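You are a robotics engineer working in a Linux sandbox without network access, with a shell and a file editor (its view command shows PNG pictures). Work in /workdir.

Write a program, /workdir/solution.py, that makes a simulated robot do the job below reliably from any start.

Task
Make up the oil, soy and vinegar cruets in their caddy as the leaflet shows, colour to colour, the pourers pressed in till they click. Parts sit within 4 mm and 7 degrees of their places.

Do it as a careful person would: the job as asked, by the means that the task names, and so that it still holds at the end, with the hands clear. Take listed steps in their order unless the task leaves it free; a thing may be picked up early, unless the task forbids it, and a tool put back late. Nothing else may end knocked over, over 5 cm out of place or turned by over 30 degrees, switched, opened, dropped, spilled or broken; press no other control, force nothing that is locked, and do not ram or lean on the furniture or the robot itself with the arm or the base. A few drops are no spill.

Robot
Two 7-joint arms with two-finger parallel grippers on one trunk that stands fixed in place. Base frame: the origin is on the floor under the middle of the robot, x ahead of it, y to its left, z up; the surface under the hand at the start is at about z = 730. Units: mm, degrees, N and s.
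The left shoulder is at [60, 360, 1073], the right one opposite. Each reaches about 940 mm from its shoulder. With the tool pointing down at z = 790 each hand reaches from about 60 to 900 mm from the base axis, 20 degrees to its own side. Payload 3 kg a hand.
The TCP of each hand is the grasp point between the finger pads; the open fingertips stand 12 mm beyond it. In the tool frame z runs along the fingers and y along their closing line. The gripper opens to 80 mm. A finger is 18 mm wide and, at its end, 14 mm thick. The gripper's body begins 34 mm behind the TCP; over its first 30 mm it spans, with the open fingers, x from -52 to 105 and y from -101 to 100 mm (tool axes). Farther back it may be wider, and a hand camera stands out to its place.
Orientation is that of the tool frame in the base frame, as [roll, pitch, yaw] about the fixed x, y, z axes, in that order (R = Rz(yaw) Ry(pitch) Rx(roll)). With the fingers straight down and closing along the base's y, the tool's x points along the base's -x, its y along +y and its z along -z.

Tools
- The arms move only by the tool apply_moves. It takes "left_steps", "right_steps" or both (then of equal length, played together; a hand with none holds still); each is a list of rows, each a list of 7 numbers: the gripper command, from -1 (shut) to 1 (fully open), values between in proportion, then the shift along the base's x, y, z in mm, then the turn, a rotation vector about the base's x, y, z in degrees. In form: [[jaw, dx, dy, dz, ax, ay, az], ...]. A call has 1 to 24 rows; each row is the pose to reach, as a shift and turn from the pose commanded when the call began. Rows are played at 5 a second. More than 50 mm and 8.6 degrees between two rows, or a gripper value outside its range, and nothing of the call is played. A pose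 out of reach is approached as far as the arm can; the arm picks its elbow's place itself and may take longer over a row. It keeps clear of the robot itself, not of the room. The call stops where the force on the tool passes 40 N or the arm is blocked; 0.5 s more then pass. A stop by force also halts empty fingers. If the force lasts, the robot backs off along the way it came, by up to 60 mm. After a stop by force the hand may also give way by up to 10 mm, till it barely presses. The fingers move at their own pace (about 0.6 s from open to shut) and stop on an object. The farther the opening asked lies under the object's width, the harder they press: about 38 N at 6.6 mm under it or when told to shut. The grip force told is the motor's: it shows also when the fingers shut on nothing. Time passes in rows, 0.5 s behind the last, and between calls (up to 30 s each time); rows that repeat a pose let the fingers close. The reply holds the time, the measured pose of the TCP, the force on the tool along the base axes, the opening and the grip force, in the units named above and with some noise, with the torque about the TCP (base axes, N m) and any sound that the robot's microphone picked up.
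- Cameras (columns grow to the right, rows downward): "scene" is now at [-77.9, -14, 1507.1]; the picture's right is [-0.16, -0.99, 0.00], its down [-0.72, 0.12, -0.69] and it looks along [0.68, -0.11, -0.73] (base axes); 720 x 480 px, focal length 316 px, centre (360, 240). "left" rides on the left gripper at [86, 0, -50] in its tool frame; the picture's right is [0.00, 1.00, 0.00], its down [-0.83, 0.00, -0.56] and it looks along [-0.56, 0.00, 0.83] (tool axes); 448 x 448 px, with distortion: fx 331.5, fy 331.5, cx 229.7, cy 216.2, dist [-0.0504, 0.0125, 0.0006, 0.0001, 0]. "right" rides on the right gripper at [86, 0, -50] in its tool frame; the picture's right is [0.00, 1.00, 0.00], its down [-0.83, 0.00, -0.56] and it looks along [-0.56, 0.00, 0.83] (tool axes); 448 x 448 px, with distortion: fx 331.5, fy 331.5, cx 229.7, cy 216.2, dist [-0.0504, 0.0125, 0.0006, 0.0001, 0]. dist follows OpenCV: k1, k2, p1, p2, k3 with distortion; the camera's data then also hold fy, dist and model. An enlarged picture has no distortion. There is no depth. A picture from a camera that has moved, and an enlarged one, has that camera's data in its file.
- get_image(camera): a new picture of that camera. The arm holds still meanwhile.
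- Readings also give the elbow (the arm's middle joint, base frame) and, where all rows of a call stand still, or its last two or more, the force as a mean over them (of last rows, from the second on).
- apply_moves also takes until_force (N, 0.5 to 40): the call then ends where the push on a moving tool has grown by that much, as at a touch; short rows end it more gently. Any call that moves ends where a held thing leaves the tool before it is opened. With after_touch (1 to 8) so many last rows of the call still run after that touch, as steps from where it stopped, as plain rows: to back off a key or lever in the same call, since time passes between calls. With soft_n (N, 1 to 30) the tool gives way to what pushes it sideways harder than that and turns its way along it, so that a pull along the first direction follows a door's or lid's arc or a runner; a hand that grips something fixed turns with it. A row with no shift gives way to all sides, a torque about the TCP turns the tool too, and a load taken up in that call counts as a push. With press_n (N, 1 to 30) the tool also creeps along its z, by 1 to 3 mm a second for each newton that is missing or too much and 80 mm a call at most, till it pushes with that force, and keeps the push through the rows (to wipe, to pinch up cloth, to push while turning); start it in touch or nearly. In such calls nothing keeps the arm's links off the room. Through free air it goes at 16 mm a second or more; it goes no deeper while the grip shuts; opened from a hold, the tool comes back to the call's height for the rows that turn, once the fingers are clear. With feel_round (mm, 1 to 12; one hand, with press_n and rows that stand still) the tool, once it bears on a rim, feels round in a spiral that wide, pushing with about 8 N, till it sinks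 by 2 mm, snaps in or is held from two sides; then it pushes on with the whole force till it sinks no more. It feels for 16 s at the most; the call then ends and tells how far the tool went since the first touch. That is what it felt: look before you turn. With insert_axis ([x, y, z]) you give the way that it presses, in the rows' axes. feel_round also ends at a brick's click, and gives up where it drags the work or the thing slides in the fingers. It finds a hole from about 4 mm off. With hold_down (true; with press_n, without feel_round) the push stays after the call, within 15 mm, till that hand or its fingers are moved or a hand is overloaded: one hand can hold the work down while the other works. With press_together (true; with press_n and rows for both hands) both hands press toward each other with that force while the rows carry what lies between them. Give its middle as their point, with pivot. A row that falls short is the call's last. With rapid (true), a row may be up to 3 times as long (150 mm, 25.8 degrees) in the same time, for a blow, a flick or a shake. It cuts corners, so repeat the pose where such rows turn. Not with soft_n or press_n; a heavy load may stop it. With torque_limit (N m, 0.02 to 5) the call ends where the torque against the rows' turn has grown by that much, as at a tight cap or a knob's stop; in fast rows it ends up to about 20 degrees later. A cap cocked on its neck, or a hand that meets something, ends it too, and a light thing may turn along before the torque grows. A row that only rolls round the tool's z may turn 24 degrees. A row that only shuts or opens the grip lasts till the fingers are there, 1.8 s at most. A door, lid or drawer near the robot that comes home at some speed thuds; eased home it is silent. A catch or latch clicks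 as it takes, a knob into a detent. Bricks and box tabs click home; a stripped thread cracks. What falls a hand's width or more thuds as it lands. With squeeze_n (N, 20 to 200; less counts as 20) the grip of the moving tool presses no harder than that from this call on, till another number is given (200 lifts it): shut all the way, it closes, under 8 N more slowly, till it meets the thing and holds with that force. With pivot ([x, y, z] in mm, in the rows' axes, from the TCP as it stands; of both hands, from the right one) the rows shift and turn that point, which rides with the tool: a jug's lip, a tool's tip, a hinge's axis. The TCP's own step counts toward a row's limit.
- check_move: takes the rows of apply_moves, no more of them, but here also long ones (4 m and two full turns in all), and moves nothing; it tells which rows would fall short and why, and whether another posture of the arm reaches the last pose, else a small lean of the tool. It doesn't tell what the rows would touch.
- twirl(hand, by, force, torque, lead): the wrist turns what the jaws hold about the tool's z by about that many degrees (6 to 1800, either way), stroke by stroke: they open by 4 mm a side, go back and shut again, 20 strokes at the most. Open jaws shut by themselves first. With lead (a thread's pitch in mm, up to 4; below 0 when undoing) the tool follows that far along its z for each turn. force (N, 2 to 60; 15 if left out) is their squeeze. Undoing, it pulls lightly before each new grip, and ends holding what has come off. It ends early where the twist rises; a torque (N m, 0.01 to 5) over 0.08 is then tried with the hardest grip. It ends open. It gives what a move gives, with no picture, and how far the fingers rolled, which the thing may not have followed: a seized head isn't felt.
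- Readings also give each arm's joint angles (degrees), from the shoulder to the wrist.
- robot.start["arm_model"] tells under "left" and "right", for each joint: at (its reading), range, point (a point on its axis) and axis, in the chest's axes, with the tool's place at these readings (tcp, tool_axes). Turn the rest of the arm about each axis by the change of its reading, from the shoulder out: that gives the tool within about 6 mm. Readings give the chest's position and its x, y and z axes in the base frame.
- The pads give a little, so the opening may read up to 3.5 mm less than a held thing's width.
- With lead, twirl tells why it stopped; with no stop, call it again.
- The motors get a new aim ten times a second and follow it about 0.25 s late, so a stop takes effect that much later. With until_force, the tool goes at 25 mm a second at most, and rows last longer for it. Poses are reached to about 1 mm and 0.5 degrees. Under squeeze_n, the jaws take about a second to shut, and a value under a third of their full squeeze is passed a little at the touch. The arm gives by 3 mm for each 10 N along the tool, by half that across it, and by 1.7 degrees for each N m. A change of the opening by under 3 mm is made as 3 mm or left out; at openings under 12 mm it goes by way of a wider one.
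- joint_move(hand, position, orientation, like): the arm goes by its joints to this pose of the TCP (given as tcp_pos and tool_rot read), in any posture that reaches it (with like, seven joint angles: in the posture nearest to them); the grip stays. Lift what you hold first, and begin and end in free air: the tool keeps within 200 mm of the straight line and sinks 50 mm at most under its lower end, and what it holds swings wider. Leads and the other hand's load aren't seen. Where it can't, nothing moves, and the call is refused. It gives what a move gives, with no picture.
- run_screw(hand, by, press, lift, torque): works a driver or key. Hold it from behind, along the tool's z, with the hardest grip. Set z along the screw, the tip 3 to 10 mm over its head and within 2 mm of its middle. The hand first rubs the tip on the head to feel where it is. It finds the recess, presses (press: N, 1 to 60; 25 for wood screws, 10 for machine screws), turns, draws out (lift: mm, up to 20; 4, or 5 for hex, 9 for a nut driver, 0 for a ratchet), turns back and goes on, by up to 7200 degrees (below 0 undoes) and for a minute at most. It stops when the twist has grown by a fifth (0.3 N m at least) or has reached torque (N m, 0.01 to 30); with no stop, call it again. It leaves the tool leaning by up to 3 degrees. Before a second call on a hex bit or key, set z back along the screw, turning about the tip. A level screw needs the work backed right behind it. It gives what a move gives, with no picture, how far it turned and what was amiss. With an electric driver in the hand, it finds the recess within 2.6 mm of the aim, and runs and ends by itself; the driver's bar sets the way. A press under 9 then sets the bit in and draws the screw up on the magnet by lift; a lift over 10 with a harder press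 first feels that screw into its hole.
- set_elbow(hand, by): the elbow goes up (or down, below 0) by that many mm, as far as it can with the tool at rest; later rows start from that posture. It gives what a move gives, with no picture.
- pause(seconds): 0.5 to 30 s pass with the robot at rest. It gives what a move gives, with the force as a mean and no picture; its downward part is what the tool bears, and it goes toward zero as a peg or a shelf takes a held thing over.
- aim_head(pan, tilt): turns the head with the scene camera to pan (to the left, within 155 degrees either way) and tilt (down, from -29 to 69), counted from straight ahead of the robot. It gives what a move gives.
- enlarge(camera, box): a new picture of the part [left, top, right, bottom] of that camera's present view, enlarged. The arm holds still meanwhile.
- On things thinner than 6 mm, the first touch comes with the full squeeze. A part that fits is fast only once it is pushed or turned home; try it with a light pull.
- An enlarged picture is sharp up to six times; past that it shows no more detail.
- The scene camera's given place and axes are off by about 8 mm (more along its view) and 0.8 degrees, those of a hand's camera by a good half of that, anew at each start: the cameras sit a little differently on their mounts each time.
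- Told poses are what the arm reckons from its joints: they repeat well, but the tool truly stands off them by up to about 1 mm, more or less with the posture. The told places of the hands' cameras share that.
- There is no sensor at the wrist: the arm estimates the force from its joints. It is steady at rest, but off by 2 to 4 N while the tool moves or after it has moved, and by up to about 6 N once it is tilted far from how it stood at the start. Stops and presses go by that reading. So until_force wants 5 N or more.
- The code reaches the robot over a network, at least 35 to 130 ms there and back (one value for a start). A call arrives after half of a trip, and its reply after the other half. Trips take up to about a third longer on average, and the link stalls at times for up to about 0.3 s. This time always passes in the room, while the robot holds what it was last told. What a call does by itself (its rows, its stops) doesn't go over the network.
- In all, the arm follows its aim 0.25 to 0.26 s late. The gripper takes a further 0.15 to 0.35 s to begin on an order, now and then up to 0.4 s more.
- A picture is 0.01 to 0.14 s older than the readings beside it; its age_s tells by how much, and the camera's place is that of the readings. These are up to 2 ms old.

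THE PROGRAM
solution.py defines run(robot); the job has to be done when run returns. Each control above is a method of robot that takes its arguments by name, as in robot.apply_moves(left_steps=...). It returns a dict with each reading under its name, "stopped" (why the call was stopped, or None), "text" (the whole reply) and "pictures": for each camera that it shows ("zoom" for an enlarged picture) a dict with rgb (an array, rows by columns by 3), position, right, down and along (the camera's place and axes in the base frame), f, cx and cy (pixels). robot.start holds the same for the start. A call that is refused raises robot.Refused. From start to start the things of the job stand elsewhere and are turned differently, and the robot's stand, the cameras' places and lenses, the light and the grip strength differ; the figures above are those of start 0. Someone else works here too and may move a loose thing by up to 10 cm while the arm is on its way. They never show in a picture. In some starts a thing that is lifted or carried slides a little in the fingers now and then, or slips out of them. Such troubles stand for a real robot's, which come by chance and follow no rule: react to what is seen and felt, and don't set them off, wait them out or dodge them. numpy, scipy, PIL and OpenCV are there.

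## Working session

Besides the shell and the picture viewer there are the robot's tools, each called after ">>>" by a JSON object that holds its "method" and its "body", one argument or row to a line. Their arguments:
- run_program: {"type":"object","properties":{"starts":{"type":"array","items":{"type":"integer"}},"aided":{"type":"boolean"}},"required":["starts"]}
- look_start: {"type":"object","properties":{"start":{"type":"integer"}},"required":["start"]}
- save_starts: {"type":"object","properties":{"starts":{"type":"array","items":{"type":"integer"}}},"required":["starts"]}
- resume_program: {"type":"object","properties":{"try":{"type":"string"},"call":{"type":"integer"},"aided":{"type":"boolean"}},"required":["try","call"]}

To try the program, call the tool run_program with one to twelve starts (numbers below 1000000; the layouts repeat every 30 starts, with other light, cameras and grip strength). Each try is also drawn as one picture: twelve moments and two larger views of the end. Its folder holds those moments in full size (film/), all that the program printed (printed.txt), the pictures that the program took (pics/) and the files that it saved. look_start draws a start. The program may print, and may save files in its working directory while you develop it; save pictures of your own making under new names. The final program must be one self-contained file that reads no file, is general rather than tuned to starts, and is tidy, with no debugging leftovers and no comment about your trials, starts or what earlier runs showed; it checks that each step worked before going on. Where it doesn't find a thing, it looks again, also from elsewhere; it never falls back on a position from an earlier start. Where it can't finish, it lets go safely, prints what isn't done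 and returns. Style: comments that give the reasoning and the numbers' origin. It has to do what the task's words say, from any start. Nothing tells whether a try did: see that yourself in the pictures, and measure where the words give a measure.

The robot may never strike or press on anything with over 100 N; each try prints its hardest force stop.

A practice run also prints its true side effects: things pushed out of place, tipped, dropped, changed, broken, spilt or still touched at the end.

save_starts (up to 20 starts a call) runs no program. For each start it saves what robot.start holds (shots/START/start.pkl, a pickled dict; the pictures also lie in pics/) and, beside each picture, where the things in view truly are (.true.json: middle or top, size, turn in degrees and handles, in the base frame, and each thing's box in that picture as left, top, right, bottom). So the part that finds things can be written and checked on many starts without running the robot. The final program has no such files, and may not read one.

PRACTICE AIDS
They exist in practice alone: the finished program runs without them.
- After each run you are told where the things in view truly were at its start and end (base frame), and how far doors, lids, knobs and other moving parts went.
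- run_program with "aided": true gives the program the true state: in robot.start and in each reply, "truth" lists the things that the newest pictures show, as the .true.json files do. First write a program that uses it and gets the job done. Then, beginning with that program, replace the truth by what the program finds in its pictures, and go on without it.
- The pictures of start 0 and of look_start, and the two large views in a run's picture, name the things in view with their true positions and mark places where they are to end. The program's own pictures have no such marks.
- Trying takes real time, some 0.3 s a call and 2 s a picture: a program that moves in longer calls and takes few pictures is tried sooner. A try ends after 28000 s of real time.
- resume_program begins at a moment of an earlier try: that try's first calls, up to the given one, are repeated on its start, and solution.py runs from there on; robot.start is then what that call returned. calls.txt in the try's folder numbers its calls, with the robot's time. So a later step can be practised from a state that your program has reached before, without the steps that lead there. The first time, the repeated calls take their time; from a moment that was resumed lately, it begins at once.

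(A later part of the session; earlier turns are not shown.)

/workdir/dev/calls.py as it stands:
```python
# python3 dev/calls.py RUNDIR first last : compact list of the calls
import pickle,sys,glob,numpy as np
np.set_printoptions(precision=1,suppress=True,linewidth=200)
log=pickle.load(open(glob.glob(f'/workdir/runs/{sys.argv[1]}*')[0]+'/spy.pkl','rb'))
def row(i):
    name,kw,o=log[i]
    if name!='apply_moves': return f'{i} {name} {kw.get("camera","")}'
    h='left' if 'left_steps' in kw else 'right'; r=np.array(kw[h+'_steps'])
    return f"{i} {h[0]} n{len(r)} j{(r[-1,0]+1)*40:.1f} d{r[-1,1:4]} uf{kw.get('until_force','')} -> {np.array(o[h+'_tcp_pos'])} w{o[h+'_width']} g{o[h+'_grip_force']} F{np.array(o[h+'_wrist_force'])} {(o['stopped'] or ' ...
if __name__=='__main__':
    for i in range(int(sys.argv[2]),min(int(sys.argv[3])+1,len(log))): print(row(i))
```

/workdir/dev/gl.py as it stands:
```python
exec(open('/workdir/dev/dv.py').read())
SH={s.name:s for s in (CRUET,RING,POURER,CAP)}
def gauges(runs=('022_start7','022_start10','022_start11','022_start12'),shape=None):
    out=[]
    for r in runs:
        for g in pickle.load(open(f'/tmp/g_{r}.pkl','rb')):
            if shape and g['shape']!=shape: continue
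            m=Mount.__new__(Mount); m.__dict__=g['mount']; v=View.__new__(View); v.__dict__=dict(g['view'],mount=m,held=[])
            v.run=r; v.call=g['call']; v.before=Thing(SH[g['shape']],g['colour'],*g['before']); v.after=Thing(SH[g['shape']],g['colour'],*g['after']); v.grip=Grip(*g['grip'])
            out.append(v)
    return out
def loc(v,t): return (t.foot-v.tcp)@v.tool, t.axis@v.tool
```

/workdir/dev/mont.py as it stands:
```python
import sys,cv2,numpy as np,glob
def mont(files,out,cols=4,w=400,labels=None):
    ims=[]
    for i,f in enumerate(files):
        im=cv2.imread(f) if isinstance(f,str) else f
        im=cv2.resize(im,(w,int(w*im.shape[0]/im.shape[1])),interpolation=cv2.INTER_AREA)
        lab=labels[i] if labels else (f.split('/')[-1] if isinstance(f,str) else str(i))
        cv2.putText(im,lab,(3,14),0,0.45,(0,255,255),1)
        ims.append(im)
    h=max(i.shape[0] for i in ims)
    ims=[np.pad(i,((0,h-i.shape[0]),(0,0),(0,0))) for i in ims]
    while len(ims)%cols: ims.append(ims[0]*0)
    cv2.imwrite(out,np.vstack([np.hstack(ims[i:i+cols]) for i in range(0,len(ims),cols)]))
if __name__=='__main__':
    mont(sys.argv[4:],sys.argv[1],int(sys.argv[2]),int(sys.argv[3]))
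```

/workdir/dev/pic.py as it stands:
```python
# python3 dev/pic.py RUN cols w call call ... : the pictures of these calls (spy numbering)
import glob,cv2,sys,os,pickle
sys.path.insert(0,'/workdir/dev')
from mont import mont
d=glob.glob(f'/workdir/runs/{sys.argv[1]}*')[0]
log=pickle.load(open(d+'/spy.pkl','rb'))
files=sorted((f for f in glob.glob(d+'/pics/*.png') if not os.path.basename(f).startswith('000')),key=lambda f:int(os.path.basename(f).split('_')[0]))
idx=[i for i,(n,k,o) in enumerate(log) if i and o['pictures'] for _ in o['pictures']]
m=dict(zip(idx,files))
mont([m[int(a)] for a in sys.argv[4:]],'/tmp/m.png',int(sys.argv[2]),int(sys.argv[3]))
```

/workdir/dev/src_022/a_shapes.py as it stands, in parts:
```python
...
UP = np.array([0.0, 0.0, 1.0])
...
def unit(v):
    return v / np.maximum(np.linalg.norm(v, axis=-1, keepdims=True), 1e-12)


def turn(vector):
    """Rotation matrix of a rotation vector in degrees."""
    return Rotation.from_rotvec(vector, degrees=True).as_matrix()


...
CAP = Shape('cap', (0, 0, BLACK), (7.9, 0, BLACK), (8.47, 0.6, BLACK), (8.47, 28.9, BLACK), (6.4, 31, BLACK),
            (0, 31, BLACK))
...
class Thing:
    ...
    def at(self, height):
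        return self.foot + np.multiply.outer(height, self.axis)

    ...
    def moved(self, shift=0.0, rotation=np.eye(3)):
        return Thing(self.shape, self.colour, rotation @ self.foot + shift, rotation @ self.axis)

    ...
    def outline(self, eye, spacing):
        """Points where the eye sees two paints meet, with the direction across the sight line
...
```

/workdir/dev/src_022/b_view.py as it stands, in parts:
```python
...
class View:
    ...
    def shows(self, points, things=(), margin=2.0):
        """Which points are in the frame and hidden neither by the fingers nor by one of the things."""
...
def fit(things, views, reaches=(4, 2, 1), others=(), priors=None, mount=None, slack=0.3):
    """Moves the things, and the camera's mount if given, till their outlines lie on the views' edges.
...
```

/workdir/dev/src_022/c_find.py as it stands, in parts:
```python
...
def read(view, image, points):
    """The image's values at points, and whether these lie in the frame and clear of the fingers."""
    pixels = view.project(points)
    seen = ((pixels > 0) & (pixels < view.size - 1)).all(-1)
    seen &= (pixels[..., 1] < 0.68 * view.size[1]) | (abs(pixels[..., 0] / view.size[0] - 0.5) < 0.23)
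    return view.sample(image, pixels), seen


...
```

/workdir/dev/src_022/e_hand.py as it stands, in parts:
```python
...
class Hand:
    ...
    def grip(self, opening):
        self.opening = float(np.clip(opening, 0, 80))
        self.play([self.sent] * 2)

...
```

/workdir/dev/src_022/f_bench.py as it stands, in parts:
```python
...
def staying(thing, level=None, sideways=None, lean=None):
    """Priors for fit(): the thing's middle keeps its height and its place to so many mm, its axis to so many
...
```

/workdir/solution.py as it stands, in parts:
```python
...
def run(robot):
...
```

>>> {"method": "run_program", "body": {
  "starts": [0,12],
  "aided": true
}}

```text
start 0: the program ran to its end; ended at 277 s after 228 calls; force stops 2, the hardest at 40 N; side effects: none; picture: runs/023_start0/film.png
truly, at the start (base frame, mm): oil cruet middle [680.0, 246.0, 812.0], turned 144.0 degrees; drip ring middle [632.0, -342.0, 748.0], turned -77.0 degrees; dust cap middle [866.0, -41.0, 745.0], turned 12.0 degrees; soy cruet middle [708.0, 112.0, 812.0], turned -147.0 degrees; drip ring middle [574.0, -563.0, 736.0], turned -165.0 degrees; dust cap middle [800.0, -431.0, 757.0], turned 66.0 degrees; vinegar cruet middle [511.0, -111.0, 812.0], turned 104.0 degrees; drip ring middle [505.0, -373.0, 748.0], turned 159.0 degrees; dust cap middle [737.0, -433.0, 757.0], turned -75.0 degrees; pourer middle [770.0, -253.0, 758.0], turned -165.0 degrees; pourer middle [759.0, -385.0, 758.0], turned 152.0 degrees; pourer middle [671.0, -505.0, 758.0], turned 6.0 degrees; bottle caddy middle [653.0, -120.0, 762.0], turned -90.0 degrees; long bamboo board middle [673.0, -120.0, 745.0], turned -90.0 degrees
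truly, at the end (base frame, mm): oil cruet middle [680.0, 246.0, 812.0], turned 144.0 degrees; drip ring middle [632.0, -342.0, 748.0], turned -77.0 degrees; dust cap middle [866.0, -41.0, 745.0], turned 12.0 degrees; soy cruet middle [708.0, 112.0, 812.0], turned -147.0 degrees; drip ring middle [574.0, -563.0, 736.0], turned -165.0 degrees; dust cap middle [800.0, -431.0, 757.0], turned 66.0 degrees; vinegar cruet middle [511.0, -111.0, 812.0], turned 104.0 degrees; drip ring middle [505.0, -373.0, 748.0], turned 159.0 degrees; dust cap middle [733.0, -433.0, 757.0], turned -68.0 degrees; pourer middle [767.0, -243.0, 759.0], turned 105.0 degrees; pourer middle [764.0, -377.0, 759.0], turned 62.0 degrees; pourer middle [670.0, -496.0, 758.0], turned 95.0 degrees; cruet leaflet middle [943.0, -420.0, 863.0], turned -90.0 degrees; long bamboo board middle [673.0, -120.0, 745.0], turned -90.0 degrees; bottle caddy middle [653.0, -120.0, 762.0], turned -90.0 degrees
[[866.0, -41.0, 745.0], [800.0, -431.0, 757.0], [737.0, -433.0, 757.0]]
direct14.4 15.5/4.6 15.2/7.3 15.5/3.9 15.5/3.5 15.8/5.3 15.0/3.1 ! the held thing left the tool; the comma 15.5/4.3 15.8/4.7 15.2/5.9 15.8/5.2 15.2/6.5 15.8/5.2 ! the force on the tool passed its limit  15.0/5.8 15.2/6.9 15.5/5.0 ! the force on the tool passed its limit  10.8/38.3 ! the held thing left the tool; the comma
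two14.4 15.5/4.2 11.8/38.1 ! the held thing left the tool; the comma 15.0/4.1 ! the held thing left the tool; the comma 15.5/4.4 15.8/5.2 15.0/6.3 15.5/4.7 15.8/4.9 14.8/6.3 15.2/6.6 15.5/5.3 15.5/4.5 14.8/6.5 14.8/0.1 ! the held thing left the tool; the comma 15.2/4.8 15.8/5.1
direct15.2 12.5/27.5 ! the held thing left the tool; the comma 12.5/28.4 ! the held thing left the tool; the comma 12.5/27.7 ! the held thing left the tool; the comma 12.5/27.5 ! the held thing left the tool; the comma 15.8/2.8 16.0/4.5 15.8/2.6 15.8/4.1 15.8/3.0 12.2/26.5 ! the held thing left the tool; the comma 16.0/3.5 16.0/3.0 15.8/3.9 15.8/3.9 15.8/3.7 16.0/4.2
two15.2 15.8/3.6 15.8/3.7 15.8/4.2 15.8/3.6 15.8/3.7 15.5/3.6 12.2/28.9 ! the held thing left the tool; the comma 12.2/28.5 ! the held thing left the tool; the comma 14.5/9.7 ! the held thing left the tool; the comma 12.2/27.6 ! the held thing left the tool; the comma 16.0/2.4 15.8/2.9 15.5/3.7 12.2/28.3 ! the held thing left the tool; the comma 16.0/2.7 15.8/3.6

start 12: the program crashed; ended at 8 s after 4 calls; force stops 1, the hardest at 58 N; side effects: cr dust1 is still touched; picture: runs/023_start12/film.png
truly, at the start (base frame, mm): oil cruet middle [682.0, 357.0, 812.0], turned -143.0 degrees; drip ring middle [544.0, 24.0, 748.0], turned 60.0 degrees; dust cap middle [862.0, 108.0, 738.0], turned 93.0 degrees; soy cruet middle [784.0, 279.0, 812.0], turned -19.0 degrees; drip ring middle [508.0, -238.0, 748.0], turned -165.0 degrees; dust cap middle [769.0, -287.0, 757.0], turned -76.0 degrees; vinegar cruet middle [517.0, -56.0, 812.0], turned 81.0 degrees; drip ring middle [575.0, -278.0, 748.0], turned -54.0 degrees; dust cap middle [764.0, -323.0, 757.0], turned 93.0 degrees; pourer middle [793.0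, 105.0, 758.0], turned 74.0 degrees; pourer middle [758.0, -205.0, 758.0], turned 82.0 degrees; pourer middle [655.0, -316.0, 758.0], turned 142.0 degrees; green tray middle [423.0, -735.0, 745.0], turned -90.0 degrees
truly, at the end (base frame, mm): oil cruet middle [682.0, 357.0, 812.0], turned -143.0 degrees; drip ring middle [544.0, 24.0, 748.0], turned 60.0 degrees; dust cap middle [862.0, 108.0, 738.0], turned 93.0 degrees; soy cruet middle [784.0, 279.0, 812.0], turned -19.0 degrees; drip ring middle [508.0, -238.0, 748.0], turned -165.0 degrees; dust cap middle [770.0, -287.0, 756.0], turned -76.0 degrees; vinegar cruet middle [517.0, -56.0, 812.0], turned 81.0 degrees; drip ring middle [575.0, -278.0, 748.0], turned -54.0 degrees; dust cap middle [764.0, -323.0, 757.0], turned 93.0 degrees; pourer middle [785.0, 110.0, 759.0], turned 146.0 degrees; pourer middle [750.0, -201.0, 759.0], turned 154.0 degrees; pourer middle [649.0, -324.0, 759.0], turned -130.0 degrees; cruet leaflet middle [943.0, -270.0, 863.0], turned -90.0 degrees; long bamboo board middle [673.0, 30.0, 745.0], turned -90.0 degrees; bottle caddy middle [653.0, 30.0, 762.0], turned -90.0 degrees
[[862.0, 108.0, 738.0], [769.0, -287.0, 757.0], [764.0, -323.0, 757.0]]
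Traceback (most recent call last):
  File "solution.py", line 883, in run
    h.move(shifted(p,[0,(k%2)*1.6-0.8,0]))
    ~~~~~~^^^^^^^^^^^^^^^^^^^^^^^^^^^^^^^^
  File "solution.py", line 809, in move
    raise Setback(f'the {self.side} hand did not get where it was sent ({stopped})')
<run_path>.Setback: the right hand did not get where it was sent (stopped in row 2 (right hand): the force on the tool passed its limit at 58 N (the readings are from after the stop); the commanded pose is now the measured one)
```

```bash
cd /workdir; grep -n -B4 -A5 "not under the fingers" runs/022_start7/printed.txt | cut -c1-160; grep -h "DBG inspect" runs/02[12]*/printed.txt | python3 -c "
import sys,re,numpy as np
for l in sys.stdin:
    m=np.array(l.split('moved')[1].strip(' []\n').split(),float)
    if np.linalg.norm(m)>4.5 and 'cap' not in l: print(l.strip()[:140])
"; grep -h "gone" runs/02[12]*/printed.txt
```

```text
97-  DBG put [ 438.48 -240.    730.  ] [0. 0. 1.] [ 440.94 -235.68  773.82  -60.79   34.65   60.32] True [0.46 0.28 1.68]
98-  DBG inspect green pourer 0.79 [ 438.21 -241.28  762.01] [-0.  0.  1.] moved [-0.27 -1.28  0.01]
99-DBG green pourer: seat left cost 0.7 (43, 8.8, 0, 0, 0) 24.8 lean 0 [ 438.21 -241.28  775.01   -0.     -0.01  -60.  ]
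100-  DBG hover 0.01 [ 0.07 -0.    0.  ]
101:Setback: the green pourer is not under the fingers
102-  DBG inspect green pourer 0.02 [ 437.75 -241.46  762.  ] [0. 0. 1.] moved [-0.46 -0.18 -0.01]
103-  DBG found green pourer 0.78 [ 459. -183.  746.] tilt 90
104-  DBG inspect green pourer 0.85 [ 457.01 -183.3   747.25] [-0.32 -0.95  0.01] moved [-0.27  0.26  0.7 ]
105-DBG green pourer: move right cost 4.9 (43, 8.8, 0, 0, 0) 24.8 lean 70 [ 453.34 -194.32  752.58   18.27   -6.09   71.57]
106-  DBG hover 0.72 [-0.39 -1.4  -0.07]
DBG inspect green pourer 0.75 [ 753.39 -392.78  758.49] [ 0.88 -0.47  0.  ] moved [-6.78  1.07  2.55]
DBG inspect red pourer 0.70 [446.11 -77.58 747.17] [-0.    1.    0.01] moved [6.46 2.42 0.82]
DBG inspect green pourer 0.66 [ 749.45 -200.09  758.23] [-0.44 -0.9   0.  ] moved [-4.7  -1.6   2.72]
DBG inspect green pourer 0.30 [ 724.64 -504.12  762.23] [-0.01 -1.   -0.  ] moved [-3.21  0.78  3.57]
  DBG gone green pourer [ 758.6  -384.57  758.23]
  DBG gone blue pourer [ 670.19 -503.47  758.8 ]
  DBG gone green pourer [ 771.04 -408.31  749.23]
  DBG gone green pourer [ 664.03 -318.67  759.07]
  DBG gone blue pourer [ 758.43 -448.01  759.57]
  DBG gone green pourer [ 728.41 -393.84  759.5 ]
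  DBG gone blue pourer [ 733.99 -498.01  758.99]
  DBG gone blue pourer [ 557.03 -476.73  744.59]
  DBG gone green pourer [ 758.21 -205.04  758.19]
  DBG gone blue pourer [ 655.09 -316.08  757.62]
```

```bash
cd /workdir; python3 dev/calls.py 022_start7 292 316 | cut -c1-150
```

```text
292 r n2 j0.0 d[-0.1  0.  -9.9] uf -> [ 441.3 -235.6  783.7] w8.0 g34.8 F[-5.7 -2.6  1.8]  
293 r n6 j0.0 d[ -0.1  -0.  -11.2] uf7 -> [ 441.4 -235.4  775.5] w8.0 g35.3 F[-4.4 -1.2  2.6] stopped in row 6 (right hand): 
294 r n2 j24.8 d[0. 0. 0.] uf -> [ 441.4 -235.5  775.5] w25.1 g0.1 F[-4.4 -1.3  2.4]  
295 r n7 j24.8 d[ 0.  -0.1 53.5] uf -> [ 440.7 -235.6  828.8] w25.1 g0.0 F[-4.8 -1.8  0. ]  
296 r n22 j24.8 d[-34.7 -13.1  59.4] uf -> [ 406.  -248.6  888.2] w25.1 g0.0 F[1.6 1.9 1.3]  
297 get_image right
298 enlarge right
299 r n16 j24.8 d[15.5 37.3  0.1] uf -> [ 421.8 -211.4  888.6] w25.1 g0.0 F[0.6 1.3 0. ]  
300 get_image right
301 enlarge right
302 r n14 j24.8 d[  78.2 -348.6  181.6] uf -> [ 499.9 -560.5 1070.2] w25.1 g0.1 F[-0.6  1.3  0.9]  
303 joint_move 
304 l n24 j24.8 d[ -61.5 -801.3 -241.8] uf -> [ 437.7 -241.4  827.5] w25.1 g0.1 F[-1.8 -0.6 -2. ]  
305 l n2 j24.8 d[ 0.2  0.  -5.8] uf -> [ 438.6 -241.1  821.5] w25.1 g0.1 F[-1.  -0.4 -1.7]  
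306 enlarge left
307 l n6 j24.8 d[ 0.3  0.1 44.6] uf -> [ 438.5 -241.3  866.2] w25.1 g0.1 F[-2.2  0.  -1.1]  
308 l n24 j24.8 d[ 61.4 801.2 203.6] uf -> [ 499.9  560.5 1070.2] w25.1 g0.1 F[-0.8 -0.8  0.1]  
309 r n13 j24.8 d[ -93.7  310.4 -181.8] uf -> [ 405.8 -250.4  888.3] w25.1 g0.1 F[1.5 1.3 0.9]  
310 get_image right
311 enlarge right
312 r n16 j24.8 d[15.6 37.4  0. ] uf -> [ 421.5 -212.2  888.7] w25.1 g0.1 F[0.2 0.4 1.4]  
313 get_image right
314 enlarge right
315 r n17 j24.8 d[  4.9  16.8 -15.5] uf -> [ 426.6 -196.3  872.5] w25.1 g0.0 F[ 1.1 -0.2  1.3]  
316 get_image right
```

```bash
cd /workdir; cat > /tmp/t4.py <<'E'
exec(open('/workdir/dev/gl.py').read())
def gauge2(v,load,grip):
    closing=v.tool[:,1]
    down=unit(closing[2]*closing-UP); level=np.cross(closing,down)
    between=[(closing,h,v.tcp@closing+grip.side,0.3) for h in (0,load.shape.length)]
    options=[]
    guesses=[(d,0,.05) for d in range(-3,25,3)]
    if load.shape is not CAP: guesses+=[*product((0,8),(0,10,-10,22,-22),(1,))]
    for drop,deg,play in guesses:
        seen=load.moved(-v.tcp).moved(v.tcp+drop*down,turn(deg*closing))
        pri=between+[(way,grip.height,seen.at(grip.height)@way,s) for way,s in ((level,play),(down,2*play))]+staying(seen,lean=play)
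        share=fit([seen],[v],(3,2.5) if load.shape is CAP else (3,1.5),(),[pri],slack=0.02)[0]
        options.append((share-0.004*abs(drop)-0.15*play-.06*bool(drop or deg),share,drop,deg,play,seen))
    options.sort(key=lambda o:-o[0])
    return options
t0=time.time()
for v in gauges():
    if v.call>571 and v.run[9:]=='11' or v.run[9:]=='12' and v.call>391: continue
    load=v.before
    if v.before.shape is CAP and abs(loc(v,load)[1][0])>.01 and abs(loc(v,load)[1][0])<.3: continue
    if (v.run[9:],v.call) in(('10',462),): continue
    o=gauge2(v,load,v.grip); s=o[0][-1]
    f0,a0=loc(v,load); f1,a1=loc(v,s); h=v.grip.height
    vis=v.shows(load.outline(v.eye,1)[0]).mean()
    lean=np.degrees(np.arctan2(a0[0],-a0[2]))
    if abs(lean)<2 and o[0][2:5]==(0,0,.05) and load.shape is not CAP: continue
    n=[x for x in o if x[2:5]==(0,0,.05)][0]
    print(v.run[9:],v.call,load.shape.name,h,'lean %.0f'%lean,(s.at(h)-load.at(h))@v.tool,'%.1f'%np.degrees(np.arctan2(a1[0],-a1[2])-np.arctan2(a0[0],-a0[2])),'sh %.2f'%o[0][1],o[0][2:5],'nominal %.2f'%n[1],'vis %.2f'%vis)
print(time.time()-t0)
E
python3 /tmp/t4.py; python3 dev/pic.py 022_start7 4 380 71 291 379 431
```

```text
7 71 pourer 43 lean 70 [0.01 0.01 0.01] -0.0 sh 0.29 (0, 0, 0.05) nominal 0.29 vis 0.24
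7 189 ring 17 lean 52 [-2.36  0.07  1.85] -0.0 sh 0.40 (3, 0, 0.05) nominal 0.31 vis 0.56
7 291 pourer 43 lean 70 [ 0.32 -0.11  1.17] -0.8 sh 0.27 (0, 0, 1) nominal 0.10 vis 0.23
7 332 pourer 43 lean 70 [-0.   -0.06 -0.  ] -0.0 sh 0.11 (0, 0, 0.05) nominal 0.11 vis 0.22
7 379 pourer 52 lean 80 [ 2.95  0.07 -0.53] -0.0 sh 0.76 (-3, 0, 0.05) nominal 0.06 vis 0.18
7 431 cap 22 lean 30 [-1.49 -0.57  2.58] -0.0 sh 0.72 (3, 0, 0.05) nominal 0.11 vis 0.23
7 452 cap 22 lean -0 [ 0.   -0.2   0.02] 0.0 sh 0.82 (0, 0, 0.05) nominal 0.82 vis 0.31
7 481 cap 22 lean -0 [-0.02 -0.51 -0.02] 0.0 sh 0.69 (0, 0, 0.05) nominal 0.69 vis 0.38
7 509 cap 22 lean 0 [ 0.   -0.56  0.02] -0.0 sh 0.56 (0, 0, 0.05) nominal 0.56 vis 0.41
7 513 cap 22 lean 0 [-0.05 -0.3  -0.2 ] 0.0 sh 0.68 (0, 0, 0.05) nominal 0.68 vis 0.43
10 72 pourer 52 lean -120 [ 2.39 -0.55 -3.87] 6.8 sh 0.92 (0, -10, 1) nominal 0.18 vis 1.00
10 142 cruet 132 lean 0 [-0.01 -0.28 -2.99] 0.0 sh 0.59 (-3, 0, 0.05) nominal 0.34 vis 0.84
10 190 ring 14.5 lean 0 [ 0.91 -0.34  0.38] 1.2 sh 0.97 (0, 0, 1) nominal 0.40 vis 0.53
10 235 pourer 46 lean -45 [0.05 0.16 0.05] 0.0 sh 0.54 (0, 0, 0.05) nominal 0.54 vis 0.72
10 281 pourer 8 lean -90 [-0.87 -0.19  2.32] -0.4 sh 0.95 (0, 0, 1) nominal 0.02 vis 0.15
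10 303 pourer 43 lean 70 [ 2.81 -0.06 -1.04] 0.0 sh 0.41 (-3, 0, 0.05) nominal 0.05 vis 0.27
10 352 pourer 52 lean 80 [-0.  0. -0.] -0.0 sh 0.06 (0, 0, 0.05) nominal 0.06 vis 0.04
10 401 cap 22 lean -0 [ 0.01 -0.25  0.11] -0.0 sh 0.88 (0, 0, 0.05) nominal 0.88 vis 0.40
10 429 cap 22 lean 0 [-0.   -0.44  0.  ] 0.0 sh 0.86 (0, 0, 0.05) nominal 0.86 vis 0.40
10 458 cap 22 lean -0 [ 0.01 -0.47  0.14] -0.0 sh 0.76 (0, 0, 0.05) nominal 0.76 vis 0.39
11 69 pourer 43 lean 70 [-3.09  0.21 -0.18] 0.9 sh 0.61 (0, 0, 1) nominal 0.13 vis 0.27
11 92 cruet 22 lean -120 [0.75 0.38 1.06] 0.1 sh 0.96 (0, 0, 1) nominal 0.52 vis 0.75
11 118 cruet 62 lean 80 [ 0.01  0.03 -0.  ] 0.0 sh 0.76 (0, 0, 0.05) nominal 0.76 vis 0.55
11 191 cruet 62 lean 80 [ 2.94 -0.24 -0.52] 0.0 sh 0.54 (-3, 0, 0.05) nominal 0.46 vis 0.59
11 215 cruet 132 lean -10 [0.03 0.27 0.05] -0.0 sh 0.54 (0, 0, 0.05) nominal 0.54 vis 0.84
11 238 ring 14.5 lean 0 [-1.01  0.53 -0.14] 0.1 sh 0.95 (0, 0, 1) nominal 0.80 vis 0.56
11 284 ring 17 lean 10 [-1.69 -0.01 -0.84] -0.6 sh 0.36 (0, 0, 1) nominal 0.12 vis 0.64
11 389 pourer 8 lean 90 [ 1.4  -0.22 -0.52] 0.8 sh 0.81 (0, 0, 1) nominal 0.59 vis 0.86
11 414 pourer 46 lean 57 [-1.11  0.14 -0.89] 0.5 sh 0.56 (0, 0, 1) nominal 0.09 vis 0.37
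11 462 pourer 43 lean 70 [-5.64  0.04  2.06] 0.0 sh 0.43 (6, 0, 0.05) nominal 0.05 vis 0.29
11 513 cap 22 lean 20 [ 1.03  0.11 -2.76] -0.0 sh 0.44 (-3, 0, 0.05) nominal 0.26 vis 0.27
11 536 cap 22 lean -0 [-0.05  0.39 -0.24] 0.0 sh 0.76 (0, 0, 0.05) nominal 0.76 vis 0.42
11 568 cap 22 lean -0 [-0.04  0.61 -0.15] 0.0 sh 0.45 (0, 0, 0.05) nominal 0.45 vis 0.41
12 237 pourer 43 lean 70 [ 0.   -0.01  0.  ] -0.0 sh 0.21 (0, 0, 0.05) nominal 0.21 vis 0.21
12 261 pourer 43 lean 0 [ 0.02  0.36 24.07] -0.0 sh 0.47 (24, 0, 0.05) nominal 0.03 vis 0.53
12 266 pourer 43 lean -1 [ 0.23  0.51 12.05] -0.0 sh 0.38 (12, 0, 0.05) nominal 0.12 vis 0.57
12 291 pourer 43 lean 70 [-6.77  0.04  5.1 ] 9.1 sh 0.60 (8, -10, 1) nominal 0.02 vis 0.23
12 340 pourer 24 lean 52 [ 0.86  0.81 -1.58] 0.1 sh 0.97 (0, 0, 1) nominal 0.42 vis 0.74
12 390 cap 22 lean -0 [0.04 0.29 0.19] -0.0 sh 0.59 (0, 0, 0.05) nominal 0.59 vis 0.40
29.248939752578735
```

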